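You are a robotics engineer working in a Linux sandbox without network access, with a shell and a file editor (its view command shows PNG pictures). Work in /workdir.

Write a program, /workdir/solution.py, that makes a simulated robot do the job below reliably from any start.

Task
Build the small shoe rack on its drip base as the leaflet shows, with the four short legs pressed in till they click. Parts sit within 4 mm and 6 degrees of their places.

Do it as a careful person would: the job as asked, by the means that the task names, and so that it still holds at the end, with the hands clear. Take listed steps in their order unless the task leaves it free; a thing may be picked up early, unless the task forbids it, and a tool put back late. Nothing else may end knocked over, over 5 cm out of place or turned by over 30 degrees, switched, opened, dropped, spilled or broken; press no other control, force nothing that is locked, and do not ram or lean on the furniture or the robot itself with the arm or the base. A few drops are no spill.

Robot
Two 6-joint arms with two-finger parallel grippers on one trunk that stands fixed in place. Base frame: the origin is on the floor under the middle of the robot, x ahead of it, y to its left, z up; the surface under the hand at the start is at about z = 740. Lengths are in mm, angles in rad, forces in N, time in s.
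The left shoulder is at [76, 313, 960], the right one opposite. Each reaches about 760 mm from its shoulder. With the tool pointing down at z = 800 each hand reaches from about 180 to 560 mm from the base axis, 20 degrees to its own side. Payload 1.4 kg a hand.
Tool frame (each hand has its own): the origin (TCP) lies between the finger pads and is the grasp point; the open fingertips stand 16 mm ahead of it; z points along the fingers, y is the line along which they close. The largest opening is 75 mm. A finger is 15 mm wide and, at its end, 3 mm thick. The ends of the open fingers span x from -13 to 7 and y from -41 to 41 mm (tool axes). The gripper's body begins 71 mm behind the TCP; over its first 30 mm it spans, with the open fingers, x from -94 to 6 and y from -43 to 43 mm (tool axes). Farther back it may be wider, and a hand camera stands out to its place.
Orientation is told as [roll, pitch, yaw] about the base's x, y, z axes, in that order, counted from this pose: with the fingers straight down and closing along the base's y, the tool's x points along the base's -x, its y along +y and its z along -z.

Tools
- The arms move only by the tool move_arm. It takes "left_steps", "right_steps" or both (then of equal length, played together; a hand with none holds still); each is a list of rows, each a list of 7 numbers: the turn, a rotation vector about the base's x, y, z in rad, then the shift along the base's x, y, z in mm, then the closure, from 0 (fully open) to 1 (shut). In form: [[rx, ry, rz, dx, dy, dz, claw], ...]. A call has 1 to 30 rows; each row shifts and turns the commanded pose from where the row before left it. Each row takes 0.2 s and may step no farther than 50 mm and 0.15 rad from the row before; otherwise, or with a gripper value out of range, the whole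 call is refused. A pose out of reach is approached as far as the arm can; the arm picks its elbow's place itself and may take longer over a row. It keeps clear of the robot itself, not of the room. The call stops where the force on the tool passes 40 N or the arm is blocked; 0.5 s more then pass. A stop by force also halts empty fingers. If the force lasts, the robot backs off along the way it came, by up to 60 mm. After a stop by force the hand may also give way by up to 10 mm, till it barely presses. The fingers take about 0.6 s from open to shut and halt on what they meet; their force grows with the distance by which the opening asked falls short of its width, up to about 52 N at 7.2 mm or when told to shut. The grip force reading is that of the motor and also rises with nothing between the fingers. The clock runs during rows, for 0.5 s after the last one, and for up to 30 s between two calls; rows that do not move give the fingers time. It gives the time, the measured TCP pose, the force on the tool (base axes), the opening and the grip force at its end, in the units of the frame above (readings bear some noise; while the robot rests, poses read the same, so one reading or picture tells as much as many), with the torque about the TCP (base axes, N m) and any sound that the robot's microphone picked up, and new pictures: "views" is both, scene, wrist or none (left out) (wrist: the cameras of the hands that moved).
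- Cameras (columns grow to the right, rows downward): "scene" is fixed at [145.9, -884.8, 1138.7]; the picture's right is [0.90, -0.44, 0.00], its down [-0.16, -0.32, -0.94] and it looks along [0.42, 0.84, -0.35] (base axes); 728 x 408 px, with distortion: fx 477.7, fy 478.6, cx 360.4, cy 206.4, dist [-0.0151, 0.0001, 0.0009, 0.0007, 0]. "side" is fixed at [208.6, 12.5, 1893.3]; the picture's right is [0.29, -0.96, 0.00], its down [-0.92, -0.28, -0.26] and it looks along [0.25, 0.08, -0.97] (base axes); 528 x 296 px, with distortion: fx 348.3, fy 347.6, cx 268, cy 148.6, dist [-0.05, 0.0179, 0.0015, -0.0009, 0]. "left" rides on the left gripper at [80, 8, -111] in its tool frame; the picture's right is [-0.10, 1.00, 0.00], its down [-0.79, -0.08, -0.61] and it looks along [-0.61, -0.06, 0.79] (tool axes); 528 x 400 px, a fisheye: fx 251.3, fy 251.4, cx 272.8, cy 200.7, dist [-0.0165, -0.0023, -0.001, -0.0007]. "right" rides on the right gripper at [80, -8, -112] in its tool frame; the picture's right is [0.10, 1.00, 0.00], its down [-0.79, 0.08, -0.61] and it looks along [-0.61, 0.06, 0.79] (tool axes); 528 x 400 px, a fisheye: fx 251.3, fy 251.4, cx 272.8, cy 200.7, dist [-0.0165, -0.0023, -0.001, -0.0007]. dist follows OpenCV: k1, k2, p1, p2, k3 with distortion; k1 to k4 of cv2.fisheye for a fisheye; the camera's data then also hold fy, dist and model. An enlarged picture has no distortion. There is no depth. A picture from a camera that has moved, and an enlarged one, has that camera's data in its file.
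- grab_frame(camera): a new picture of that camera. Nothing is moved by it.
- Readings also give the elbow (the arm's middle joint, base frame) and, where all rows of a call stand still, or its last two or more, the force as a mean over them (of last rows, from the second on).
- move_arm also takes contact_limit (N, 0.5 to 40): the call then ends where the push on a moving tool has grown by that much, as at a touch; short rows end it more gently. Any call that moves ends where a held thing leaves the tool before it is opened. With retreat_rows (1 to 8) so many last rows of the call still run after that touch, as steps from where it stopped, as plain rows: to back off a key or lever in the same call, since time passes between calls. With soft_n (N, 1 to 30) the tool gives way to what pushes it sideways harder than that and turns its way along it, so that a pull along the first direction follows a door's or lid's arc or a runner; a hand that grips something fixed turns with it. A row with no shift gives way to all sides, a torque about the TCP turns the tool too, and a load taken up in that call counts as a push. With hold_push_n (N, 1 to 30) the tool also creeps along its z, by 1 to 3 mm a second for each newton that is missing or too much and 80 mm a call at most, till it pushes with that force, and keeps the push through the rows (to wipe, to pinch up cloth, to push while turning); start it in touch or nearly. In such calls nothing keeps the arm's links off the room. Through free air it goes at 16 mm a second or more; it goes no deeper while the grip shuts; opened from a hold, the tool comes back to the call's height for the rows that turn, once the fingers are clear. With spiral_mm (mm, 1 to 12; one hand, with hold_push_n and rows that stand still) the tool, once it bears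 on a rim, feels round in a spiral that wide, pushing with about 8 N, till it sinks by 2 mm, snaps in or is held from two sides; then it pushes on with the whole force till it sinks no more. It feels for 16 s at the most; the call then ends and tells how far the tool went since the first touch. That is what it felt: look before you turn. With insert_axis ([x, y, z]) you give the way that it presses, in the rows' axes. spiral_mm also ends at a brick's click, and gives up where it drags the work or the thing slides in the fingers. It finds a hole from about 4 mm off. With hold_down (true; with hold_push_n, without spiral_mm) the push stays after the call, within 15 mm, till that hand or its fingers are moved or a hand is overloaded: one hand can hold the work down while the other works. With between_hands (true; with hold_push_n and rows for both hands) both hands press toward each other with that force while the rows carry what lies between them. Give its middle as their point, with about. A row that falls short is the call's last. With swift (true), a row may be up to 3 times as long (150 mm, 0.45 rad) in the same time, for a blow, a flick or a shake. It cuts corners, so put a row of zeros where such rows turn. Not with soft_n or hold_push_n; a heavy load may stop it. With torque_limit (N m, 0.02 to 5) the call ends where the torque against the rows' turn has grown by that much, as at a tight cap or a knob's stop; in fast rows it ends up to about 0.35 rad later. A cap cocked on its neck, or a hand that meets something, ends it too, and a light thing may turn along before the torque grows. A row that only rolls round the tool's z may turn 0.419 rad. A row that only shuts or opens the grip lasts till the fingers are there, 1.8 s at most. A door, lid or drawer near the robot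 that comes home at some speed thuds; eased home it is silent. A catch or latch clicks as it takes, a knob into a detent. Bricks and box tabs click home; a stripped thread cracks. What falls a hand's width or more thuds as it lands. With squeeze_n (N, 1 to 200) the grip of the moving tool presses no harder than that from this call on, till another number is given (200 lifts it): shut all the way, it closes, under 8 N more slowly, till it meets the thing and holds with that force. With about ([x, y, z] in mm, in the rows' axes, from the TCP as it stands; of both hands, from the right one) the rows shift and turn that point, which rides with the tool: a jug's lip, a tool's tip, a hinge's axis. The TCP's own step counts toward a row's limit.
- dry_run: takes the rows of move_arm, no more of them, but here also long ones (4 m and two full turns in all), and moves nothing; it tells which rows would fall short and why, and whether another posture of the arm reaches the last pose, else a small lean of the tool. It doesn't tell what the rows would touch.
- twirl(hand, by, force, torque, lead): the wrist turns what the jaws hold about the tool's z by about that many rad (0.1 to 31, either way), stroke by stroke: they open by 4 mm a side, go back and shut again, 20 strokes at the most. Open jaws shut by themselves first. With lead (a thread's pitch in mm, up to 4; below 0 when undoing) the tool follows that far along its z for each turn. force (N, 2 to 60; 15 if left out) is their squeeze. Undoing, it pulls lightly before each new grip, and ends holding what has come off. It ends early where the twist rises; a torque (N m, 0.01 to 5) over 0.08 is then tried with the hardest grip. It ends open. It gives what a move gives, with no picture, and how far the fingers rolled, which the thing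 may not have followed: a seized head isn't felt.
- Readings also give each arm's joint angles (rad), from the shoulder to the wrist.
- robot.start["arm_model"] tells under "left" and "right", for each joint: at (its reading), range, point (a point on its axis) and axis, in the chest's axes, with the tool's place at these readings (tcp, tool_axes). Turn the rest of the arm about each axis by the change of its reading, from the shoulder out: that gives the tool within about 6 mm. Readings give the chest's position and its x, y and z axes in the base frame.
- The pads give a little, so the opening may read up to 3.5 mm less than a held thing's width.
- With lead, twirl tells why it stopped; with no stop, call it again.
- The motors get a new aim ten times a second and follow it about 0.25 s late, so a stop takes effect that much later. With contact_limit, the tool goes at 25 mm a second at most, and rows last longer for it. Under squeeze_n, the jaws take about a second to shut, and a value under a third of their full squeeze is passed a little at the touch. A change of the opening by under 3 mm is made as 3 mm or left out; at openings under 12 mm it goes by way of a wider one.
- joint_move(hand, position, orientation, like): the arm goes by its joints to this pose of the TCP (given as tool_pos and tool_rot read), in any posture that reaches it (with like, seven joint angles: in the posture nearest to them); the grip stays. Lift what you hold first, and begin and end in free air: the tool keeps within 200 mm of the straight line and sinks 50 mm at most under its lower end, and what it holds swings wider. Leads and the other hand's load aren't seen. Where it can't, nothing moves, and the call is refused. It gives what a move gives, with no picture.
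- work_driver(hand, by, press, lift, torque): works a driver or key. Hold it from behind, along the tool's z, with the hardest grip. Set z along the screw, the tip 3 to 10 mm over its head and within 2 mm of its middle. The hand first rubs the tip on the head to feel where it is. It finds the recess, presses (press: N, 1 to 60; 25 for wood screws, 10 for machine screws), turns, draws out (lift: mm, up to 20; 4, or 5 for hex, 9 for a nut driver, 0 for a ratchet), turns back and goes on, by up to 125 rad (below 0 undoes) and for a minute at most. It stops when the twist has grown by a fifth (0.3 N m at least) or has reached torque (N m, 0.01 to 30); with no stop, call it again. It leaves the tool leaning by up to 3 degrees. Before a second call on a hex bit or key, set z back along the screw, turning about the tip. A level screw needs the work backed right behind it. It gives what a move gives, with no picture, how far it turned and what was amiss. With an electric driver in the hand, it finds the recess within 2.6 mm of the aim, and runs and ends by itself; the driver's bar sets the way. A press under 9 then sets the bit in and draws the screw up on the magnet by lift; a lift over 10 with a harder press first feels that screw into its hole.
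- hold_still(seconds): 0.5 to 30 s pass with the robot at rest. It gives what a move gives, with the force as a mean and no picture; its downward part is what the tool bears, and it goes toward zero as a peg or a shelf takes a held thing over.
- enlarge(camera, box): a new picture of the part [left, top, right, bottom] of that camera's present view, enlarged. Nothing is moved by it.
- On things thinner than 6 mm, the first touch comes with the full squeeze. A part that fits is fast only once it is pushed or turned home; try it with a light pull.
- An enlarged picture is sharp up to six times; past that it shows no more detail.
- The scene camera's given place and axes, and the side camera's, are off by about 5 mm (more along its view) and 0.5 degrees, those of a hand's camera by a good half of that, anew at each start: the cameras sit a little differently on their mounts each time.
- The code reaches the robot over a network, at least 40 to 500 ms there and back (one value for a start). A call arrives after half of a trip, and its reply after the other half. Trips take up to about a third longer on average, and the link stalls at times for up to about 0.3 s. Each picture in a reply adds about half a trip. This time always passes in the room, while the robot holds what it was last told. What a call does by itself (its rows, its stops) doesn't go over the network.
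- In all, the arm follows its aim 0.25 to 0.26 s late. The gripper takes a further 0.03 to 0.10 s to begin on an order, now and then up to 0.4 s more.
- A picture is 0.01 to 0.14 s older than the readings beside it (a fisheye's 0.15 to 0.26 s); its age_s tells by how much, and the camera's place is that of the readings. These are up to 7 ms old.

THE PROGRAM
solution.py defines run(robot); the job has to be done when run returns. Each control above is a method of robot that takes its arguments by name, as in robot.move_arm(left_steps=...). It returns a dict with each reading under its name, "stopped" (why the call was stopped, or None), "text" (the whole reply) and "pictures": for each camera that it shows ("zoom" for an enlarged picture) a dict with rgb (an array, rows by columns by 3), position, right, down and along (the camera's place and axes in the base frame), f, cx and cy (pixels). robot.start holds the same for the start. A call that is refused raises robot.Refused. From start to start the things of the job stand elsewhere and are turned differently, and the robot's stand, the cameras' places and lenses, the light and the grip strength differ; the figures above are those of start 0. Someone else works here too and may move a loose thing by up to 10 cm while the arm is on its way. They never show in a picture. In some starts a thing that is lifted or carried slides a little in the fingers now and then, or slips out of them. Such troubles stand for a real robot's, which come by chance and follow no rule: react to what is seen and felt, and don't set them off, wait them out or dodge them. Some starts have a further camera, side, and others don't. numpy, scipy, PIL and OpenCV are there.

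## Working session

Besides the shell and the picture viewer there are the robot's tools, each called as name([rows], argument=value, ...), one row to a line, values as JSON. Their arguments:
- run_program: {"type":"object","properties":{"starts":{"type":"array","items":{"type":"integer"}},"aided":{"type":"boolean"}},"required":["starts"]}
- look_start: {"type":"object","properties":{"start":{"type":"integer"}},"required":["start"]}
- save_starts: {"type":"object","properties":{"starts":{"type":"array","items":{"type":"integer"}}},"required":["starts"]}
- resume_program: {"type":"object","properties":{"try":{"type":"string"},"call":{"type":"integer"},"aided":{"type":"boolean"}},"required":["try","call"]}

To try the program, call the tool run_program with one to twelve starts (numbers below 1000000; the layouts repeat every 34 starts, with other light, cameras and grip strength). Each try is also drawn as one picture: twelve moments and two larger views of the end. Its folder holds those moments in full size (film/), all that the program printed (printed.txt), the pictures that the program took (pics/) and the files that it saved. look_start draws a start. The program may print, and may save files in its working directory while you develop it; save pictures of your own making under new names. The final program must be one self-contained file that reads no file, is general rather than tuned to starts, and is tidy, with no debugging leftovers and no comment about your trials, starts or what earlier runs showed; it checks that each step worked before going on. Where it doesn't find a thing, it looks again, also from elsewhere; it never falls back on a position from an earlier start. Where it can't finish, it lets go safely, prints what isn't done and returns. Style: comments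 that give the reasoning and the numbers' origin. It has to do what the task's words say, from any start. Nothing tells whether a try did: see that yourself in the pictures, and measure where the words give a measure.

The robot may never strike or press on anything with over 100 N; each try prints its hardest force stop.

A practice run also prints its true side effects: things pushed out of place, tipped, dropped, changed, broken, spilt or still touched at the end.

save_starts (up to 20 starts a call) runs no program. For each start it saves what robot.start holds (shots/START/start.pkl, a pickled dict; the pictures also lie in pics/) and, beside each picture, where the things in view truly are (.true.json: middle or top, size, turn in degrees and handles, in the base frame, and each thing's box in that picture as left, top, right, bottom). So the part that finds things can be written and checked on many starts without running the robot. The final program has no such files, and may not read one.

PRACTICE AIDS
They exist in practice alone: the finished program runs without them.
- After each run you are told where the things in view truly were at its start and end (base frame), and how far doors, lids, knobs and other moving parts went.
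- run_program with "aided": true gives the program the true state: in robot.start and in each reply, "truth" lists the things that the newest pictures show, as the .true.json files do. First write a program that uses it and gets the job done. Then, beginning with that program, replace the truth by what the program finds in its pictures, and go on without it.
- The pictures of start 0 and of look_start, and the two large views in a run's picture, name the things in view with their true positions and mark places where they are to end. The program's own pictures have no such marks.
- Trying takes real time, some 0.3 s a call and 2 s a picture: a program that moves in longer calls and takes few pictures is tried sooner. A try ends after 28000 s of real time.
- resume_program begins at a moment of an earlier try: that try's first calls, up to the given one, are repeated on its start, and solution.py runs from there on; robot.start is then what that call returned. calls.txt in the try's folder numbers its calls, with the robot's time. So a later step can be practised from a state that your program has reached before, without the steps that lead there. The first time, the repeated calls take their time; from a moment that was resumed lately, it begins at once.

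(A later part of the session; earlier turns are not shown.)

```bash
cd /workdir; cat src/f_scene.py
```

```text
# ------------------------------------------------------------------------------------------------
# The table: what stands on it, where to look at it from, and how to get about over it.
# ------------------------------------------------------------------------------------------------
STANDING = spread(0.7, 0.7, 0, 0, 0, 0.2)  # a thing on the table, from one look to the next
NEW = spread(6, 9, 0, 0, 0, 3)             # a thing that was found by its colour
WHOLE_TABLE = np.array([[170, -660], [960, 660]])  # what the hands can reach of it, and a little more
FITS, GONE = 0.62, 0.45  # share of a thing's edges that is found: about 0.8 in the right place, 0.3 elsewhere


def kit():
    """The things that are sought beside the base, each with what stands in it, all about the origin."""
    def make(kind, parent=None, rel=None, sigma=None):
        return Body(kind, SHAPES[kind], parent, on_table(0, 0, 0) if rel is None else rel, sigma)

    holder, rest, leaflet = make("holder"), make("rest"), make("leaflet")
    parts = [make(kind, holder, shift(HOLDER_ROWS[kind], y, HOLDER_FLOOR), spread(0.3, 0.3, 0, 1, 1, 0))
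             for kind in ("leg", "post") for y in np.linspace(-SOCKET_Y, SOCKET_Y, 4)]
    parts += [make("handle", holder, shift(x, 0, HOLDER_FLOOR), spread(0.5, 0.5, 0, 0, 1, 0.3)) for x in HOLDER_ROWS["handle"]]
    rods = [make("rod", rest, shift((k - 2.5) * ROD_PITCH, 0, 23), spread(0.5, 1.5, 0, 0, 0, 0.1)) for k in range(6)]
    card = make("card", leaflet, pose(rot_y(29.7 * DEG), [0, 0, 46]))
    return [[holder] + parts, [rest] + rods] + [[make("bar")] for _ in range(4)] + [[leaflet, card]]


def lookouts(side):
    """Joint angles, well inside their ranges, at which the camera faces the table."""
    q = np.random.default_rng(0).uniform([-1.4, -0.9, 0.8, -0.6, -0.9, -1.7], [0.6, 1.0, 2.7, 1.38, 0.9, 1.7], (40000, 6))
    q[:, 0] *= SIDE[side]
    eyes = np.concatenate([forward(part, side) @ MOUNT[side] for part in np.split(q, 10)])
    clear = eyes[:, :3, :3] @ unit([0, -0.4, 1])  # the middle of the picture's part above the fingers
    x, y, z = eyes[:, :3, 3].T
    q = q[(clear[:, 2] < -0.25) & (x > 150) & (y * SIDE[side] > -120) & (z > TABLE + 130)]
    return q[stand_gap(q) > 30]


def parked(arm):
    """Joint angles with the hand high up and off to its own side."""
    k = SIDE[arm.side]
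    return inverse(pose(aim(k * 10 * DEG, 30 * DEG), [350, k * 430, 1060]), arm.side)


class Table:
    surveyed = False

    def __init__(self, robot):
        self.robot, self.things, self.base = robot, [], None
        self.arms = [Arm(robot, side) for side in SIDE]
        self.lookouts = {arm: lookouts(arm.side) for arm in self.arms}

    def other(self, arm):
        return self.arms[arm is self.arms[0]]

    def obstacles(self, *but):
        return [b for b in self.things if b not in but and b.chain()[-1].kind != "hand"]

    def roots(self):
        """The things that stand on the table by themselves, and whose edges are fitted."""
        return [b for b in self.things if b.parent is None and b.sigma.any()]

    def family(self, body):
        return [b for b in self.things if body in b.chain()]

    # -- getting about ---------------------------------------------------------------------------
    def route(self, arm, T, opening=None):
        return plan_route(arm, arm.calibration.joints(T), self.obstacles(), self.other(arm), opening)

    def go(self, arm, T, opening=None):
        """Takes the tool to T by a free way. If there is none, the other arm first makes room."""
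        if opening is not None:
            arm.set_opening(opening)
        corners, other = self.route(arm, T), self.other(arm)
        if corners is None and not other.held:
            self.park(other)
            corners = self.route(arm, T)
        if corners is None:
            raise Trouble(f"no free way for the {arm.side} arm")
        arm.follow(eased(arm, corners), rest=2)

    def park(self, arm):
        corners = self.route(arm, arm.calibration.true(parked(arm))) if norm(arm.q - parked(arm)) > 0.15 else None
        if corners is not None:
            arm.follow(eased(arm, corners), rest=2)

    # -- looking ---------------------------------------------------------------------------------
    def screens(self, arm, *own):
        """Gives what may hide things from this arm's camera: all things, and the other arm as it is now."""
        other = self.other(arm)
        arms = [Body("arm", Balls(other.balls(other.q[None], loaded=False)[0])), *own]
        return lambda: arms + [b for b in self.things if b.kind not in ("rest", "unknown")]

    def known(self):
        """The lines (a, b, c: a x + b y + c < 0 inside) around all things, once all are found."""
        if self.surveyed:
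            return ConvexHull(np.concatenate([b.corners()[:, :2] for b in self.roots()])).equations

    def picture(self, arm, points=None):
        """A new picture of this arm's camera; with points, an enlarged one of the room around them."""
        if points is None:
            picture = self.robot.grab_frame(camera=arm.side)["pictures"][arm.side]
        else:  # the 528 px span 170 mm or more: on a finer scale the shapes' own errors would show
            c = apply(inv(arm.eye.pose), points)
            pixels = arm.view.pixels(c)
            half = max(np.ptp(pixels, axis=0).max() / 2 + 12, np.clip(arm.view.focal[0] * 85 / norm(c).mean(), 44, 70))
            middle = np.clip((pixels.min(0) + pixels.max(0)) / 2, half, arm.view.size - half)
            box = np.r_[middle - half, middle + half].astype(int).tolist()
            picture = self.robot.enlarge(camera=arm.side, box=box)["pictures"]["zoom"]
        return View(picture, arm.eye, self.screens(arm, arm.hand), self.known())

    def look(self, arms, focus=(), close=None):
        """Fits the hands, what they hold and the things in `focus` to new pictures. `close` gives sets of
        points of which enlarged pictures are taken as well. Returns, for each thing of which enough shows,
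        the share of its edges that lie where they should."""
        fresh, views = [arm for arm in arms if not arm.has_looked or close is None], []
        before = {root: root.corners() for root in self.roots()}
        for arm in fresh:
            arm.view = self.picture(arm)
            views.append(arm.view)
            self.orient(arm)
        views += self.close_ups(arms, close()) if close else []
        for arm in arms:
            own = [view for view in views if view.eye is arm.eye]
            if any(view is not arm.view for view in own):
                locate(own, outlined(self.obstacles()), [arm.hand], tries=0)
        loose = list(focus) + [arm.grip for arm in arms if arm.held]
        for body in loose:
            if body.kind == "bar" and body.parent is None and len(views) > 1:
                self.face_bar(body, views)
            self.fit_one(views, body)
        for arm in arms:
            if arm.held and len(arms) > 1:  # the other camera sees what this one can't tell
                locate(views, outlined(self.things), [arm.hand], tries=2)
                self.fit_one(views, arm.grip)
                hit, total = tally([view for view in views if view.eye is not arm.eye], [arm.held])
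                if hit < (FITS + 0.05) * total:
                    self.widen(views, outlined(self.things), arm.hand, 2.5)
                locate(views, outlined(self.things), [arm.hand, arm.grip], tries=0, catch=9)
        shares = self.fit(arms, fresh, views, loose)
        for root, corners in before.items():
            if norm(root.corners() - corners).max() > 22:
                raise Trouble(f"the {root.kind} stands elsewhere than it seemed")
        return shares

    def close_ups(self, arms, sets):
        """Enlarged pictures of sets of points, best by a camera whose hand holds nothing; one does for all
        sets if they lie within 120 px."""
        views = []
        for arm in sorted(arms, key=lambda arm: arm.held is not None):
            able = [arm.view.sees(points, self.things).all() and off_axis(arm, points) < 0.8 for points in sets]
            mine, sets = ([points for points, can in zip(sets, able) if can == want] for want in (True, False))
            if mine and np.ptp(arm.view.pixels(apply(inv(arm.eye.pose), np.concatenate(mine))), axis=0).max() < 120:
                mine = [np.concatenate(mine)]
            views += [self.picture(arm, points) for points in mine]
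        return views

    def widen(self, views, shown, body, factor):
        """Seeks a body that fits badly farther around its home, and keeps the result if it is clearly better."""
        near, sigma, (hit, total) = body.rel, body.sigma, tally(views, shown)
        body.rel, body.sigma = body.home, sigma * factor
        locate(views, shown, [body], tries=4, blur=6)
        locate(views, shown, [body], tries=2)
        better, of = tally(views, shown)
        self.note_find(body, 'wide', hit, total, better / (of + 1e-9))
        if better - GONE * of > hit - GONE * total + max(6, 0.03 * total):
            body.home = near = body.rel
        body.rel, body.sigma = near, sigma

    def fit_one(self, views, body):
        """Fits one thing by itself. A held one that doesn't fit nearby may have slid in the fingers."""
        shown = outlined(self.family(body))
        locate(views, shown, [body], tries=2)
        hit, total = tally(views, shown)
        if body.kind == "grip" and hit < (FITS - 0.05) * total:
            self.widen(views, shown, body, np.array([4, 1, 4, 1, 4, 1]))
        if body.kind == "grip" and shown[0].kind == "rod":  # only its ends tell where it lies along its length
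            along = np.r_[shown[0].rel[:3, 1] / body.sigma[:3], 0, 0, 0]
            take_best(samples(views, shown), [body], [d * along for d in np.arange(-15, 16, 1.5)], 4, (2.0, 1.2))

    def orient(self, arm):
        """Fits the hand to its picture. A thing that isn't where it was is sought in the same picture."""
        world = outlined(self.obstacles())
        locate([arm.view], world, [arm.hand], blur=6 if arm.hand.sigma[3:].max() > 2 * DEG else 3)
        hit, total = tally([arm.view], world)
        if hit < FITS * total:
            self.widen([arm.view], world, arm.hand, 2.5)
        score = agreement(samples([arm.view], world))
        for root in self.roots():
            hit, total = sum((score.get(b, 0) for b in self.family(root)), np.zeros(2))
            if total > 25 and hit < GONE * total and self.find(arm.view, self.family(root), around(root.pose), 0.55):
                arm.hand.rel = arm.hand.home
                locate([arm.view], world, [arm.hand, root])

    def fit(self, arms, fresh, views, loose):
        """The last fit of a look, of everything at once. The arms with a fresh picture learn from it."""
        things = outlined(self.things)
        free = [arm.hand for arm in arms] + list(dict.fromkeys(loose + self.roots()))
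        covariance = np.linalg.inv(locate(views, things, free, tries=0, rounds=2))
        own = {body: covariance[6 * k:6 * k + 6, 6 * k:6 * k + 6] for k, body in enumerate(free)}
        for arm in arms:
            hit, total = tally([arm.view], outlined(self.obstacles()))
            self.note_find(arm.hand, 'fit', hit, total, 0)
            if arm in fresh and hit > GONE * total:
                arm.calibration.add(arm.q, arm.pose, own[arm.hand] * np.outer(arm.hand.sigma, arm.hand.sigma))
            arm.has_looked = True
        score = agreement(samples(views, things))
        for body in self.roots():
            hit, total = sum((score.get(b, 0) for b in self.family(body)), np.zeros(2))
            shrink = np.clip(np.sqrt(np.diag(own[body])), 0.5, 1) if hit > FITS * total > 50 else 1
            body.put(None, body.rel, np.maximum(body.sigma * shrink, STANDING))
        for arm in self.arms:
            arm.grip.home = arm.grip.rel
        return {body: hit / total for body, (hit, total) in score.items() if total > 6}

    def lookout(self, arm, points, worth, field=0.92):
        """The tool pose, well clear of all else, from which the points are best seen within `field` rad of
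        the camera's axis, with its worth. worth(places) gives that of each point from each camera place."""
        q, other = self.lookouts[arm], self.other(arm)
        eyes = arm.calibration.true(q) @ arm.eye.rel
        value = worth(eyes[:, :3, 3]) * np.exp(-0.04 * norm(q - arm.q))[:, None]
        for part in np.array_split(np.arange(len(q)), 8):
            value[part] *= in_sight((points - eyes[part, None, :3, 3]) @ eyes[part, :3, :3], field)
        best = np.argsort(-value.sum(1))[:min(1200, value.any(1).sum())]
        balls = arm.balls(q[best], 0) + [0, 0, 0, 30]
        best = best[clearance(balls, self.obstacles(), other.balls(other.q[None])[0]) > 10][:80]
        screens = self.screens(arm)()
        total, k = max(((value[k] @ ~hidden(eyes[k, :3, 3], points, screens), k) for k in best), default=(0, 0))
        return total, arm.calibration.true(q[k])

    # -- finding ---------------------------------------------------------------------------------
    def sightings(self, view, family, region):
        """Where a thing, with what stands in it, fits a view, the best place first. Gives for each the worth,
        the colour's score, whether the edges of all its parts fit, and the pose."""
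        root, results = family[0], []
        before, self.things = (self.things, root.rel, root.sigma), list(dict.fromkeys(self.things + family))
        root.rel = on_table(0, 0, 0)
        for score, T in scan(view, family, region, 6):
            root.put(None, T @ on_table(0, 0, 0), NEW)
            locate([view], outlined(family), [root], rounds=1)
            found = agreement(samples([view], outlined(family))).values()
            hit, total = sum(found, np.zeros(2))
            self.note_find(root, score, hit, total, min((h / t for h, t in found if t > 10), default=0))
            if hit > (GONE + 0.05) * total > 12:
                fits = hit > FITS * total and all(h > GONE * t for h, t in found if t > 10)
                fits &= root.kind != "leaflet" or score > 0.8  # its print is full of edges
                results.append((hit / (total + 15) + 0.4 * score, score, fits, root.rel))
        self.things = before[0]
        root.put(None, *before[1:])
        return sorted(results, key=lambda r: -r[0])

    def find(self, view, family, region, colour=0.0):
        """Takes a thing into the known ones where it fits a view well, if it does anywhere in the region."""
        for _, score, fits, T in self.sightings(view, family, region):
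            if fits and score > colour:
                self.things = list(dict.fromkeys(self.things + family))
                family[0].put(None, T, NEW)
                family[0].facing = 0
                return True
        return False

    def note_find(self, *a):
        pass

    def face_bar(self, bar, views):
        """Tells to which side a bar's pockets open, by fitting it both ways round. Earlier looks count too."""
        start, sigma, results = bar.rel, bar.sigma, []
        for yaw, earlier in ((0, bar.facing), (np.pi, 0)):
            bar.put(None, start @ pose(rot_z(yaw)), NEW / 2)
            locate(views, [bar], [bar], tries=2)
            hit, total = tally(views, [bar])
            results.append((hit - 0.5 * total + earlier, bar.rel))
        self.note_find(bar, 'face', results[0][0], results[1][0], bar.facing)
        bar.put(None, max(results, key=lambda r: r[0])[1], sigma)
        bar.facing = abs(results[0][0] - results[1][0])

    def recentre(self):
        """The first picture sets the things' axes no better than that hand's readings. This moves all things
        together, over the table, to where the looks of both arms agree best with their readings."""
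        both = [(arm.calibration, arm.calibration.sway()) for arm in self.arms]
        change = -np.linalg.solve(sum(A.T @ c.inverse @ A for c, A in both), sum(A.T @ c.weights for c, A in both))
        for body in self.obstacles():
            if body.parent is None:
                body.put(None, pose(rot_z(change[2]), [*change[:2], 0]) @ body.rel, body.sigma)
        for arm in self.arms:
            arm.calibration.follow_room(change)
            arm.reckon()

    def anchor(self, arm):
        """An arm's first look may be 6 degrees off. It is fitted to the base, which can't be mistaken."""
        base, view = Body("base", SHAPES["base"], None, on_table(0, 0, 0)), View(arm.view.lens, arm.eye, lambda: [arm.hand])
        for score, T in scan(view, [base], WHOLE_TABLE, 1):
            base.put(None, T @ base.rel, 8 * NEW)
            view.screens = lambda: [arm.hand, base]
            refine(samples([view], [base]), [base, arm.hand], 18, (9, 7, 5, 4, 3, 2))
            locate([view], [base], [base, arm.hand], tries=0, rounds=3)
            hit, total = tally([view], [base])
            self.note_find(base, score, hit, total, 0)
            if hit > FITS * total > 70:
                if self.base is None:
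                    self.base = base
                    self.things.append(base)
                    base.put(None, base.rel, STANDING)
                twin = max(base.pose @ TWINS["base"], key=lambda T: T[:3, 0] @ self.base.pose[:3, 0])
                arm.hand.rel = self.base.pose @ inv(twin) @ arm.pose
                return True
        arm.reckon()
        return False

    def go_look(self, arms, points, weights, past, field=0.92):
        """Takes a picture of the points, and if possible of the base, from a place unlike the past ones."""
        if self.base:
            corners = apply(self.base.pose, np.mgrid[-180:181:180, -95:96:95, 20:21].reshape(3, -1).T)
            points = np.r_[points, corners]
            weights = np.r_[weights / weights.sum(), np.full(9, 0.03 if arms[0].calibration.looks else 1)]
            field = np.r_[np.full(len(points) - 9, field), np.full(9, 0.92)]

        def worth(eyes):
            return weights * overlook(eyes, points) * np.clip(cdist(eyes, past).min(1, keepdims=True) / 80, 0.1, 1)

        (total, T), arm = max(((self.lookout(arm, points, worth, field), arm) for arm in arms), key=lambda r: r[0][0])
        if total > 0:
            self.go(arm, T, opening=0)
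        arm.view = self.picture(arm)
        past.append(arm.eye.pose[:3, 3])
        return arm

    def confirm(self, family, T, past):
        """Has a close look at a place where a thing seemed to be. Returns the arm that looked."""
        root = family[0]
        root.put(None, T, NEW)
        points = np.concatenate([b.corners() for b in outlined(family)])
        arm = self.go_look(self.arms, points, np.ones(len(points)), past, 0.65 if root.kind == "bar" else 0.85)
        self.orient(arm)
        views = [arm.view]
        if self.find(arm.view, family, around(T, 50)) and root.kind == "bar":
            views.append(self.picture(arm, root.corners()))
            self.face_bar(root, views)
            hit, total = tally(views, [root])
            self.note_find(root, 'confirm', hit, total, 0)
            if hit < (FITS + 0.05) * total:
                self.things.remove(root)
        self.fit([arm], [arm], views, [])
        return arm

    def seek(self, wanted, middle, width):
        """Looks at the spots seen the least, with each arm in turn, and follows up what shows there, till all
        wanted things are found. They are likeliest within `width` of `middle`. A place that was looked at in
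        vain counts for less."""
        spots = np.mgrid[200:800:50, -600:601:50, TABLE + 20:TABLE + 21].reshape(3, -1).T
        need = np.exp(-0.5 * (norm(spots[:, :2] - middle) / width) ** 2) + 0.01
        leads, tried, past, turns = [], [], [np.zeros(3)], itertools.cycle(self.arms)
        for _ in range(12 + 3 * len(wanted)):
            first = {family[0].kind: family for family in wanted[::-1]}
            leads = [(worth * 0.65 ** sum(k == kind and alike(T, U) for k, U in tried), worth, kind, T)
                     for _, worth, kind, T in leads if kind in first and not any(covers(b, T) for b in self.roots())]
            best = max(leads, key=lambda lead: lead[0], default=[0])
            if best[0] > 0.55 and all(arm.calibration.looks for arm in self.arms):
                tried.append(best[2:])
                arm = self.confirm(first[best[2]], best[3], past)
            else:
                arm = self.go_look([next(turns)], spots, need, past)
                if not (arm.calibration.looks or self.anchor(arm)):
                    continue
                self.orient(arm)
                self.fit([arm], [arm], [arm.view], [])
            for family in wanted:  # the leaflet is only to be kept clear of, and needs no close look
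                if family[0].kind == "leaflet" and family[0] not in self.things:
                    self.find(arm.view, family, WHOLE_TABLE)
            wanted = [family for family in wanted if family[0] not in self.things]
            if not wanted:
                return
            need *= 1 - 0.8 * arm.view.sees(spots, self.things) * overlook(arm.eye.pose[None, :3, 3], spots)[0]
            for kind, family in {family[0].kind: family for family in wanted}.items():
                found = self.sightings(arm.view, family, WHOLE_TABLE)
                leads += [(0, worth, kind, T) for k, (worth, _, _, T) in enumerate(found)
                          if not any(alike(T, better[3]) for better in found[:k])]
        if wanted[0][0].kind != "leaflet":
            raise Trouble(f"the {wanted[0][0].kind if self.base else 'base'} can't be found")

    def survey(self):
        """Finds all things. Till then the hands keep over the posts' height, and off the leaflet's side."""
        unknown = Body("unknown", block_shape(([150, -900, 0], [1200, 900, 140]), ([560, -900, 0], [1200, 900, 270])),
                       None, on_table(0, 0, 0))
        self.things = [unknown]
        self.seek(kit(), [500, 0], 260)
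        self.things.remove(unknown)
        self.recentre()
        self.surveyed = True


def outlined(bodies):
    return [b for b in bodies if len(b.shape.edges)]


def around(T, distance=125):
    """The region near a pose; by default, where a thing may be that someone has moved by up to 10 cm."""
    return T[:2, 3] + [[-distance], [distance]]


def covers(body, T):
    """Whether a pose's origin lies over or under the body, or within 10 mm of that."""
    place = (inv(body.pose) @ T)[:2, 3]
    return ((place > body.shape.low[:2] - 10) & (place < body.shape.high[:2] + 10)).all()


def alike(A, B):
    """Whether two long things at these poses would stand in each other's way, one along the other."""
    across, along = abs((inv(A) @ B)[:2, 3])
    return across < 24 and along < 130 and abs(wrap(yaw_of(A) - yaw_of(B), np.pi)) < 30 * DEG


def off_axis(arm, points):
    """The angle from the axis of the arm's camera to the middle of the points."""
    return np.arccos(unit(apply(inv(arm.eye.pose), points).mean(0))[2])


def in_sight(c, field):
    """Which points, in the camera's axes, show well: off the picture's border and the shut fingers."""
    across, down = np.moveaxis(unit(c[..., :2]) * np.arctan2(norm(c[..., :2]), c[..., 2])[..., None], -1, 0)
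    return (np.hypot(across, down) < field) & (abs(down) < 0.72) & (down < 0.9 * np.maximum(abs(across) - 0.15, 0) - 0.2)


def overlook(eyes, spots):
    """How well (0 to 1) each spot on the table is seen from each place: from near, and from above."""
    distance = cdist(eyes, spots)
    steep = (eyes[:, 2:] - spots[:, 2]) / distance
    return np.clip((750 - distance) / 300, 0, 1) * np.clip((steep - 0.35) / 0.35, 0, 1)
```

```bash
cd /workdir; cat src/c_vision.py
```

```text
# ------------------------------------------------------------------------------------------------
# Seeing: the shapes' edges are fitted to the pictures' edges.
# ------------------------------------------------------------------------------------------------
ODDS = 0.7  # what a sample with the wrong stuff beside it costs; one on an edge earns 1
TRUST = 0.3  # neighbouring samples err alike, so each counts as this much of a measurement good to 1 px


class Body:
    """A thing with a pose in its parent's axes (in the robot's, with no parent).

    Fits move `rel`, held toward `home` by the standard deviations in `sigma`.
    """

    def __init__(self, kind, shape=None, parent=None, rel=None, sigma=None):
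        self.kind, self.shape, self.facing = kind, shape, 0.0  # how sure it is which way a bar faces
        self.put(parent, np.eye(4) if rel is None else rel, np.zeros(6) if sigma is None else sigma)

    def put(self, parent, rel, sigma):
        self.parent, self.rel, self.home, self.sigma = parent, rel.copy(), rel.copy(), sigma

    @property
    def pose(self):
        return self.rel if self.parent is None else self.parent.pose @ self.rel

    def chain(self):
        return [self] + ([] if self.parent is None else self.parent.chain())

    def corners(self):
        return apply(self.pose, list(itertools.product(*zip(self.shape.low, self.shape.high))))


def hidden(eye, points, bodies):
    result = np.zeros(len(points), bool)
    for body in bodies:
        back = inv(body.pose)
        result[~result] = body.shape.hides(apply(back, eye), apply(back, points[~result]))
    return result


def ramp(x, zero, one):
    return np.clip((x - zero) / (one - zero), 0, 1)


def tones(image):
    """Brightness and coolness (blue over red) of each pixel, as logarithms: light and colour cast only add to them."""
    colour = np.log(image + 6)
    return colour.mean(2), colour[..., 2] - colour[..., 0]


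def wood_tones(picture):
    """The tones of the table in a camera. It is 0.45 warmer than the gripper, which fills the picture's foot."""
    bright, cool = tones(cv2.blur(picture["rgb"].astype(np.float32), (3, 3)))
    black, neutral = (np.median(tone[345:398, 225:320]) for tone in (bright, cool))
    wood = bright[(cool < neutral - 0.35) & (bright > black)]
    return np.median(wood) if len(wood) > 3000 else black + 0.8, neutral - 0.45


class View:
    """One picture, the body that stands for its camera, the bodies that may hide things from it, and the
    outline (a convex hull) of the part of the table on which all things are known."""
    NOISE = 1.2   # grey levels per pixel: weaker slopes are the camera's noise
    GRAIN = 3.0   # and on wood, so much more is its grain
    CLEAR = 4.0   # a slope of this size counts as half a sure edge

    def __init__(self, picture, eye, screens=list, known=None):
        self.lens, self.eye, self.screens, self.known = picture, eye, screens, known
        self.image = cv2.GaussianBlur(picture["rgb"].astype(np.float32), (0, 0), 0.7)
        self.bright, self.cool = (tone - np.float32(wood) for tone, wood in zip(tones(self.image), eye.wood))
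        # +1 on wood, -1 on all else. Shade takes up to 0.6 from the wood's brightness; black parts lie 1.1 below.
        self.wood = np.minimum(2 * ramp(self.cool, 0.28, 0.12), 2 * ramp(self.bright, -1.0, -0.6)) - 1
        self.model, self.bend = picture.get("model"), np.r_[picture.get("dist", [])[::-1], 1]
        self.focal = np.array([picture["f"], picture.get("fy", picture["f"])])
        self.middle = np.array([picture["cx"], picture["cy"]])
        self.size = np.array(self.image.shape[1::-1])
        self.maps = {}

    def pixels(self, c):
        """Pixel places of points given in the camera's axes."""
        if self.model == "fisheye":
            off = np.hypot(c[..., 0], c[..., 1]) + 1e-9
            angle = np.arctan2(off, c[..., 2])
            flat = c[..., :2] * (angle * np.polyval(self.bend, angle**2) / off)[..., None]
        else:
            flat = c[..., :2] / np.maximum(c[..., 2:], 1e-3)
        return flat * self.focal + self.middle

    def rays(self, pixels):
        flat = (pixels - self.middle) / self.focal
        if self.model != "fisheye":
            return unit(np.c_[flat, np.ones(len(flat))])
        angle = bent = norm(flat) + 1e-9
        for _ in range(5):
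            angle = bent / np.polyval(self.bend, angle**2)
        return np.c_[flat * (np.sin(angle) / bent)[:, None], np.cos(angle)]

    def shows(self, c, pixels, border=3):
        inside = ((pixels > border) & (pixels < self.size - 1 - border)).all(-1) & (c[..., 2] > 10)
        if self.model == "fisheye":  # outside about 1.03 focal lengths the picture is black
            inside &= norm((pixels - self.middle) / self.focal) < 1.02
        return inside

    def sees(self, points, but=()):
        """Which of these points the picture shows. The bodies in `but` count as clear."""
        eye = self.eye.pose
        c = apply(inv(eye), points)
        seen = self.shows(c, self.pixels(c))
        seen[seen] = ~hidden(eye[:3, 3], points[seen], [b for b in self.screens() if b not in but])
        return seen

    def table_points(self, pixels):
        """Where the pixels' rays meet the table top, or else points far out along them."""
        eye = self.eye.pose
        rays = self.rays(pixels) @ eye[:3, :3].T
        return eye[:3, 3] + rays * (eye[2, 3] - TABLE - 1) / np.maximum(-rays[:, 2:], 0.02)

    def expected(self, pixels):
        """+1 where the bare table should show, -1 where a thing that can't look like wood should, else 0."""
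        points, screens = self.table_points(pixels), self.screens()
        plain = [b for b in screens if b.kind in ("base", "bar", "handle", "card")]
        sure = ~hidden(self.eye.pose[:3, 3], points, [b for b in screens if b not in plain])
        result = np.zeros(len(points))
        if self.known is not None:
            result[sure] = (np.c_[points[sure, :2], np.ones(sure.sum())] @ self.known.T).max(1) < 30
        result[np.flatnonzero(sure)[hidden(self.eye.pose[:3, 3], points[sure], plain)]] = -1
        return result

    def edges_across(self, pixels, normals, sides, reach):
        """Offsets (px) and sureness of the clearest edges along each normal that have the expected stuff on
        their two sides, and for each whole offset how much the stuff there is at odds with that."""
        steps = np.arange(-reach - 3, reach + 4)[None, :, None]
        line = (pixels[:, None] + steps * normals[:, None]).astype(np.float32)
        along = (normals[:, ::-1] * [-1, 1])[:, None].astype(np.float32)
        colour = sum(cv2.remap(self.image, line + k * along, None, cv2.INTER_LINEAR, borderMode=cv2.BORDER_REPLICATE)
                     for k in (-2, -1, 0, 1, 2)) / 5
        wood = cv2.remap(self.wood, line, None, cv2.INTER_LINEAR)
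        odds = np.maximum(np.maximum(-sides[:, :1] * wood[:, :-6], -sides[:, 1:] * wood[:, 6:]), 0)
        slope = norm(colour[:, 3:-1] - colour[:, 1:-3]) / 2
        a, b, c = slope[:, :-2], slope[:, 1:-1], slope[:, 2:]
        noise = self.NOISE + self.GRAIN * np.maximum(np.minimum(wood[:, :-6], wood[:, 6:]), 0)
        peak = np.where((b >= a) & (b > c), np.maximum(b - noise, 0), 0)
        sure = peak / (peak + self.CLEAR) * (1 - 0.85 * odds)
        offset = np.arange(-reach, reach + 1) + 0.5 * (a - c) / np.minimum(a - 2 * b + c, -1e-6)
        best = np.argsort(-sure, 1)[:, :3 + reach // 5]
        sure = np.take_along_axis(sure, best, 1)
        return np.take_along_axis(offset, best, 1) * (sure > 0), sure, odds

    def edge_score(self, pixels, normals, sides, blur):
        """How much of an edge across these normals, with these sides, lies within about `blur` px of these places."""
        if blur not in self.maps:
            gx, gy = (cv2.Sobel(self.image, -1, *d, scale=1 / 8) for d in ((1, 0), (0, 1)))
            xx, xy, yy = (gx * gx).sum(2), (gx * gy).sum(2), (gy * gy).sum(2)
            noise = self.NOISE + self.GRAIN * np.maximum(cv2.erode(self.wood, np.ones((5, 5))), 0)
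            way, slope = 0.5 * np.arctan2(2 * xy, xx - yy), np.maximum(np.sqrt(xx + yy) - noise, 0)
            sure = slope / (slope + 2 * self.CLEAR)
            disc = cv2.getStructuringElement(cv2.MORPH_ELLIPSE, (2 * (blur // 2) + 1,) * 2)
            self.maps[blur] = np.array([cv2.GaussianBlur(cv2.dilate(
                sure * np.maximum(np.cos(2 * (way - k * np.pi / 8)), 0) ** 4, disc), (0, 0), blur / 2)
                for k in range(8)], np.float32)
        way = np.round(np.arctan2(normals[..., 1], normals[..., 0]) * 8 / np.pi).astype(int) % 8
        at, *beside = (np.clip(pixels + 0.5 + k * normals, 0, self.size - 1).astype(int) for k in (0, -4, 4))
        odds = np.maximum(*(-side * self.wood[p[..., 1], p[..., 0]] for side, p in zip(sides.T, beside)))
        return self.maps[blur][way, at[..., 1], at[..., 0]] - 0.4 * np.maximum(odds, 0)


class Samples:
    """The edge samples of some bodies that a view should show, with all hidden ones left out."""

    def __init__(self, view, bodies):
        self.view, self.bodies = view, bodies
        eye, parts = view.eye.pose, []
        for body in bodies:
            T = body.pose
            place = body.shape.outline(apply(inv(T), eye[:3, 3]))
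            # Little shows of a part in the other hand, but that little is what the look is for.
            stress = 2 if body.chain()[-1].kind == "hand" and body.chain()[-1] is not view.eye.parent else 1
            parts.append(np.c_[apply(T, place), body.shape.edges[:, 3:6] @ T[:3, :3].T, place,
                               body.shape.edges[:, 7:] * [1, stress], np.full(len(place), len(parts))])
        rows = np.concatenate(parts)
        rows = rows[view.sees(rows[:, :3])]
        c = apply(inv(eye), rows[:, :3])
        self.owner, self.pixels = rows[:, 11].astype(int), view.pixels(c)
        self.parts = [(bodies[k], rows[self.owner == k, 6:9]) for k in np.unique(self.owner)]
        along = (view.pixels(c + 0.05 * rows[:, 3:6] @ eye[:3, :3]) - self.pixels) / 0.05
        # Offsets are counted in steps across the edge: a pixel, or half a millimetre, to which the shapes hold.
        step = np.clip(0.5 * view.focal[0] / norm(c), 1, 2.5)[:, None]
        self.normals = unit(along)[:, ::-1] * [-1, 1] * step
        self.across = self.normals / step**2
        self.sides = view.expected((self.pixels[:, None] + [[-3], [3]] * self.normals[:, None]).reshape(-1, 2)).reshape(-1, 2)
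        # Samples closer together than 5 px see the same piece of edge and share its weight. Amid many edges,
        # meeting one says less.
        crowd = np.minimum(3 * self.edges(self.pixels, 15)[1], 1).sum(1) if len(rows) else 1
        self.weight = rows[:, 10] * np.minimum(norm(along) * rows[:, 9] / 5, 1) / np.maximum(crowd / 2.5, 1)

    def edges(self, pixels, reach, keep=slice(None)):
        return self.view.edges_across(pixels[keep], self.normals[keep], self.sides[keep], reach)

    def places(self):
        """The samples' places as the bodies are now: in the room, in the camera's axes and in the picture."""
        world = np.concatenate([apply(body.pose, part) for body, part in self.parts])
        c = apply(inv(self.view.eye.pose), world)
        return world, c, self.view.pixels(c)

    def motion(self, free):
        """Pixel places now, and their change with the twists of the free bodies (n x 2 x 6 each)."""
        world, c, pixels = self.places()
        by_shift = (self.view.pixels(c + 0.01 * self.view.eye.pose[:3, None, :3]) - pixels).transpose(1, 2, 0) / 0.01
        by_turn, blocks = np.cross(world[:, None], by_shift), []
        for body in free:
            T = body.pose
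            rides = np.array([body in b.chain() for b in self.bodies], float)[self.owner]
            sign = (rides - (body in self.view.eye.chain()))[:, None, None]
            blocks.append(sign * body.sigma * np.concatenate(
                [by_shift @ T[:3, :3], by_turn @ T[:3, :3] + by_shift @ np.cross(T[:3, 3], T[:3, :3].T).T], 2))
        return pixels, np.concatenate(blocks, 2)


def strain(free):
    """How far the bodies lie from their homes, in standard deviations."""
    return np.concatenate([untwist(inv(b.home) @ b.rel) / np.where(b.sigma > 0, b.sigma, np.inf) for b in free])


def nudge(free, step):
    for body, part in zip(free, step.reshape(-1, 6)):
        body.rel = body.rel @ twist(part * body.sigma)


def refine(sets, free, reach, widths):
    """Gauss-Newton steps that draw each sample to the edges near it, with a shrinking catch width (px).

    Returns the information matrix of the free twists, in units of their standard deviations.
    """
    found = []
    for s in sets:
        pixels = s.places()[2]
        found.append((pixels, *s.edges(pixels, reach)[:2]))
    for width in widths:
        H, g = np.eye(6 * len(free)), -strain(free)
        for s, (start, offset, sure) in zip(sets, found):
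            pixels, J = s.motion(free)
            J = (J * s.across[:, :, None]).sum(1)
            miss = offset - ((pixels - start) * s.across).sum(1)[:, None]
            pull = sure * np.exp(-0.5 * (miss / width) ** 2)
            total = pull.sum(1) + 0.05
            weight = TRUST * s.weight * pull.max(1) / max(width, 1.0)
            H += J.T @ (J * weight[:, None])
            g += J.T @ (weight * (pull * miss).sum(1) / total)
        nudge(free, np.linalg.solve(H, g))
    return H


def agreement(sets, within=1.0):
    """For each body: the weight of its samples that lie on an edge, and the weight of all of them."""
    result = {}
    for s in sets:
        offset, sure, odds = s.edges(s.places()[2], 2)
        hit = ((np.minimum(3 * sure, 1) * np.exp(-0.5 * (offset / within) ** 2)).max(1) - ODDS * odds[:, 2]) * s.weight
        both = np.stack([np.bincount(s.owner, part, len(s.bodies)) for part in (hit, s.weight)], 1)
        for k, body in enumerate(s.bodies):
            result[body] = result.get(body, 0) + both[k]
    return result


def tally(views, bodies):
    """The weight of all the bodies' samples that lie on an edge, and the weight of all of them."""
    return sum(agreement(samples(views, bodies)).values(), np.zeros(2))


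def search(samples, free, tries=3, blur=3, limit=3.0):
    """Starting points for a fit: the best places on a grid over the three ways in which the free
    bodies, within `limit` standard deviations, move the samples the most."""
    pixels, J = samples.motion(free)
    keep = np.argsort(-samples.weight * np.random.default_rng(0).random(len(pixels)))[:350]
    pixels, J, normals, sides, weight = (part[keep] for part in (pixels, J, samples.normals, samples.sides, samples.weight))
    across = (J * unit(normals)[:, :, None]).sum(1) * np.sqrt(weight / weight.sum())[:, None]
    size, ways = np.linalg.svd(across, full_matrices=False)[1:]
    counts = np.minimum(np.ceil(limit * size[:3] / (0.6 * blur)), [20, 16, 6]).astype(int)
    grid = np.array(list(itertools.product(*(np.linspace(-limit, limit, 2 * n + 1) * (n > 0) for n in counts))))
    grid = grid[norm(grid) <= limit * 1.1]
    moves = (J @ ways[:3].T).astype(np.float32)
    score = np.concatenate([
        samples.view.edge_score(pixels + np.einsum("nij,gj->gni", moves, part), normals, sides, blur) @ weight
        for part in np.array_split(grid, 1 + len(grid) // 1000)])
    score -= 0.015 * (grid**2).sum(1) * abs(score.max())
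    starts = []
    for _ in range(min(tries, len(grid))):
        best = grid[score.argmax()]
        starts.append(best @ ways[:3])
        score[norm((grid - best) * size[:3]) < 1.5 * blur] = -np.inf
    return starts


def surprise(strains):
    """What it costs a fit to lie so far from the homes. Now and then a thing is far off, so it grows slowly."""
    return 10 * np.log1p((strains.reshape(strains.shape[:-1] + (-1, 6)) ** 2).sum(-1) / 6).sum(-1)


def scatter(sets, free, catch, keep_best, count=160):
    """Parallel edges can hold a fit in a wrong place. This starts many fits at once, on a linear model,
    and gives the steps to the best few results. They start about `catch` px around the present place;
    with two cameras, most of them along the ways that one of the two can't tell."""
    rng, parts, reach = np.random.default_rng(0), [], 10 + 2 * catch
    for s in sets:
        pixels, J = s.motion(free)
        keep = np.argsort(-s.weight * rng.random(len(pixels)))[:300]
        parts.append(((J * s.across[:, :, None]).sum(1)[keep], *s.edges(pixels, reach, keep),
                      s.weight[keep] * s.weight.sum() / s.weight[keep].sum(), np.full(len(keep), s.view.eye is sets[0].view.eye)))
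    J, offset, sure, odds, weight, first = (np.concatenate(part).astype(np.float32) for part in zip(*parts))
    offset, sure = (np.ascontiguousarray(part.T[:, None]) for part in (offset, sure))
    table = np.arange(-reach, reach + 0.1, 0.5, dtype=np.float32)[:, None]
    now, one, rows = strain(free), np.eye(6 * len(free)), np.arange(len(J))
    scale = J.T @ (J * weight[:, None]) / weight.sum()
    held = [0] + [J.T @ (J * (weight * part)[:, None]) / 100 for part in (first, 1 - first) if not first.all()]
    steps = np.concatenate([rng.normal(size=(count // len(held), len(one)))
                            @ np.linalg.cholesky(np.linalg.inv(one / 1.8**2 + scale / catch**2 + H)).T for H in held])
    steps *= np.linspace(0, 1, len(steps))[rng.permutation(len(steps)), None] ** 0.3
    for width in (0.6 * catch, 0.4 * catch, 2.2, 1.6, 1.2, 1.0, 1.0, None):
        moves = (steps @ J.T).astype(np.float32)
        # What each sample earns, and where it is drawn to, is tabled by its move in half pixels.
        pull = np.minimum(3 * sure, 1) * np.exp(-0.5 * ((offset - table) / (width or 1.0)) ** 2)
        at = np.clip(2 * (moves + reach) + 0.5, 0, 4 * reach).astype(int)
        hold = weight * pull.max(0)[at, rows]
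        if width:
            hold *= TRUST / width
            g = (hold * (((pull * offset).sum(0) / (pull.sum(0) + 1e-6))[at, rows] - moves)) @ J - now - steps
            steps = steps + np.linalg.solve(one + (J.T * hold[:, None]) @ J, g[..., None])[..., 0]
    score, best = hold.sum(1) - ODDS * odds[rows, at // 2] @ weight - surprise(now + steps), []
    while len(best) < keep_best and np.isfinite(score).any():
        best.append(steps[score.argmax()])
        score[(((steps - best[-1]) @ scale) * (steps - best[-1])).sum(1) < 1.0] = -np.inf
    return best


def samples(views, bodies, free=None):
    """With `free`, only the samples that those bodies move in the picture."""
    sets = []
    for view in views:
        shown = [b for b in bodies if not free or any((f in b.chain()) != (f in view.eye.chain()) for f in free)]
        sets += [Samples(view, shown)] if shown else []
    return [s for s in sets if len(s.weight) > 5]


def merit(sets, free):
    return sum(hit for hit, _ in agreement(sets).values()) - surprise(strain(free))


def take_best(sets, free, steps, reach, widths):
    """Fits the free bodies from each of these starting steps, and leaves them at the best result."""
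    begin, results = [b.rel for b in free], []
    for step in steps:
        nudge(free, step)
        refine(sets, free, reach, widths)
        results.append((merit(sets, free), [b.rel for b in free]))
        for body, rel in zip(free, begin):
            body.rel = rel
    for body, rel in zip(free, max(results, key=lambda r: r[0])[1]):
        body.rel = rel


def locate(views, bodies, free, tries=3, blur=3, rounds=1, catch=5):
    """Moves the free bodies so that the edges of `bodies` fit the views. Returns the information matrix."""
    seen, stay = samples(views, bodies, free), [np.zeros(6 * len(free))]
    if seen and tries:
        starts = [start for s in seen if s.weight.sum() > 0.1 * max(s.weight.sum() for s in seen)
                  for start in search(s, free, tries, blur)]
        take_best(seen, free, stay + [-strain(free)] + starts + scatter(seen, free, 3 * blur, 2), 2 * blur + 1,
                  (blur, 0.8 * blur, 0.6 * blur, 0.4 * blur, 1.0))
        seen = samples(views, bodies, free)
    for _ in range(rounds if seen else 0):
        take_best(seen, free, stay + scatter(seen, free, catch, 3), 4, (1.5, 1.2, 1.0))
    return refine(seen, free, 3, (1.2, 1.0, 0.8, 0.8))


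# ------------------------------------------------------------------------------------------------
# Finding: a thing that stands anywhere on the table is first sought by its colour.
# ------------------------------------------------------------------------------------------------
STUFF = {"base": 0, "bar": 1, "handle": 1, "rod": 2, "card": 3}  # blue, black, steel, white; upright steel mirrors wood
CELL = 4.0  # mm between the places that are tried


def stuff_map(view, stuff, but=()):
    """Whether each pixel looks like that stuff (+1) or not (-1); 0 where a known thing shows.

    Light and colour cast vary, so colours are taken as log ratios to the table's wood, the warmest stuff
    there. On that scale paper is 0.4 brighter, the base 0.35 darker and black parts 1.1; grey is 0.4 to 0.5
    cooler and the base 0.6.
    """
    (width, height), bright, cool = view.size, view.bright, view.cool
    floor = view.table_points(np.mgrid[1:height:3, 1:width:3][::-1].reshape(2, -1).T)
    free = view.sees(floor, but) & (floor[:, 2] < TABLE + 2)
    table = np.c_[bright[1::3, 1::3].ravel(), cool[1::3, 1::3].ravel()][free & (norm(floor[:, :2] - [560, 0]) < 480)]
    if len(table) < 100:
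        return np.zeros((height, width), np.float32)
    wood = np.median(table[table[:, 1] < np.median(table[:, 1])], 0)
    black, grey = np.clip((wood[0] - bright - 0.4) / 0.4, 0, 1), np.clip((cool - wood[1] - 0.12) / 0.25, 0, 1)
    dim, light = np.clip((wood[0] - bright + 0.2) / 0.2, 0, 1), np.clip((bright - wood[0]) / 0.3, -1, 1)
    like = (grey * (1 - black / 2) * dim, black, grey * (1 - black), (1 + grey * light) / 2)[stuff]
    free = cv2.resize(free.reshape(len(range(1, height, 3)), -1).astype(np.float32), (width, height))
    return ((2 * like - 1) * free).astype(np.float32)


def marks(bodies):
    """Points inside the bodies and just beside them, on a few levels: x, y, z, weight."""
    if bodies[0].kind == "card":  # the white around its dark picture, and that picture
        white = [[0, y, z] for y in range(-66, 67, 12) for z in (-40, 58)]
        white += [[0, y, z] for y in (-90, -76, 76, 90) for z in (-26, 8, 26)]
        dark = [[0, y, z] for y in range(-56, 57, 16) for z in (-26, 8, 26)]
        return np.concatenate([np.c_[apply(bodies[0].pose, part), np.full(len(part), sign / len(part) / 2)]
                               for part, sign in ((white, 1), (dark, -1))])
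    rng, rows = np.random.default_rng(0), []
    corners = np.concatenate([body.corners() for body in bodies])
    points = rng.uniform(corners.min(0) - [18, 18, 0], corners.max(0) + [18, 18, 0], (12000, 3))

    def gaps():
        return np.min([b.shape.distance(apply(inv(b.pose), points)) for b in bodies], 0)

    points[:, 2] = rng.choice(np.percentile(points[gaps() < -2, 2], [20, 50, 80]), len(points))
    gap = gaps()
    for part, sign in ((points[gap < -2], 1), (points[(gap > 8) & (gap < 18)], -1)):
        chosen, apart = [], np.full(len(part), np.inf)
        for _ in range(40 + 10 * len(bodies)):  # evenly spread, so that the ends get their share
            chosen.append(part[apart.argmax()])
            apart = np.minimum(apart, norm(part - chosen[-1]))
        rows.append(np.c_[chosen, np.full(len(chosen), sign / len(chosen) / 2)])
    return np.concatenate(rows)


def scan(view, family, region, count):
    """The best shifts (within the region: least and most x, y) and turns for a thing that stands at the
    origin, with what stands in it. Returns (score, pose) pairs; a score of 1 means that every mark fits."""
    coloured = [b for b in family if b.kind in STUFF]
    if not coloured:
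        return []
    points, votes = marks(coloured), stuff_map(view, STUFF[coloured[0].kind], family)
    size = norm(points[:, :2]).max()
    pad, (n, m) = int(size / CELL) + 2, (np.ptp(region, axis=0) / CELL).astype(int)
    x, y = np.mgrid[-pad:n + pad, -pad:m + pad] * CELL + np.reshape(region[0], (2, 1, 1))
    planes, peaks = {}, []
    for z in set(points[:, 2]):
        c = apply(inv(view.eye.pose), np.stack([x, y, 0 * x + z], -1))
        planes[z] = cv2.remap(votes, view.pixels(c).astype(np.float32), None, cv2.INTER_LINEAR)
    for yaw in np.linspace(0, 2 * np.pi, 2 * int(np.pi * size / (1.6 * CELL)), endpoint=False):
        score = np.zeros((n, m), np.float32)
        for (i, j), p in zip(np.round(points[:, :3] @ rot_z(yaw)[:2].T / CELL).astype(int) + pad, points):
            cv2.scaleAdd(planes[p[2]][i:i + n, j:j + m], p[3], score, score)
        for i, j in np.argwhere((score > 0.3) & (score == cv2.dilate(score, np.ones((9, 9))))):
            peaks.append((score[i, j], x[i + pad, j + pad], y[i + pad, j + pad], yaw))
    peaks, best = np.array(sorted(peaks, reverse=True)).reshape(-1, 4), []
    while len(peaks) and len(best) < count:
        score, px, py, yaw = peaks[0]
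        best.append((score, pose(rot_z(yaw), [px, py, 0])))
        turned = abs(wrap(peaks[:, 3] - yaw, 2 * np.pi if family[0].kind in ("holder", "leaflet") else np.pi))
        peaks = peaks[(norm(peaks[:, 1:3] - [px, py]) > 26) | (turned > 25 * DEG)]
    return best
```

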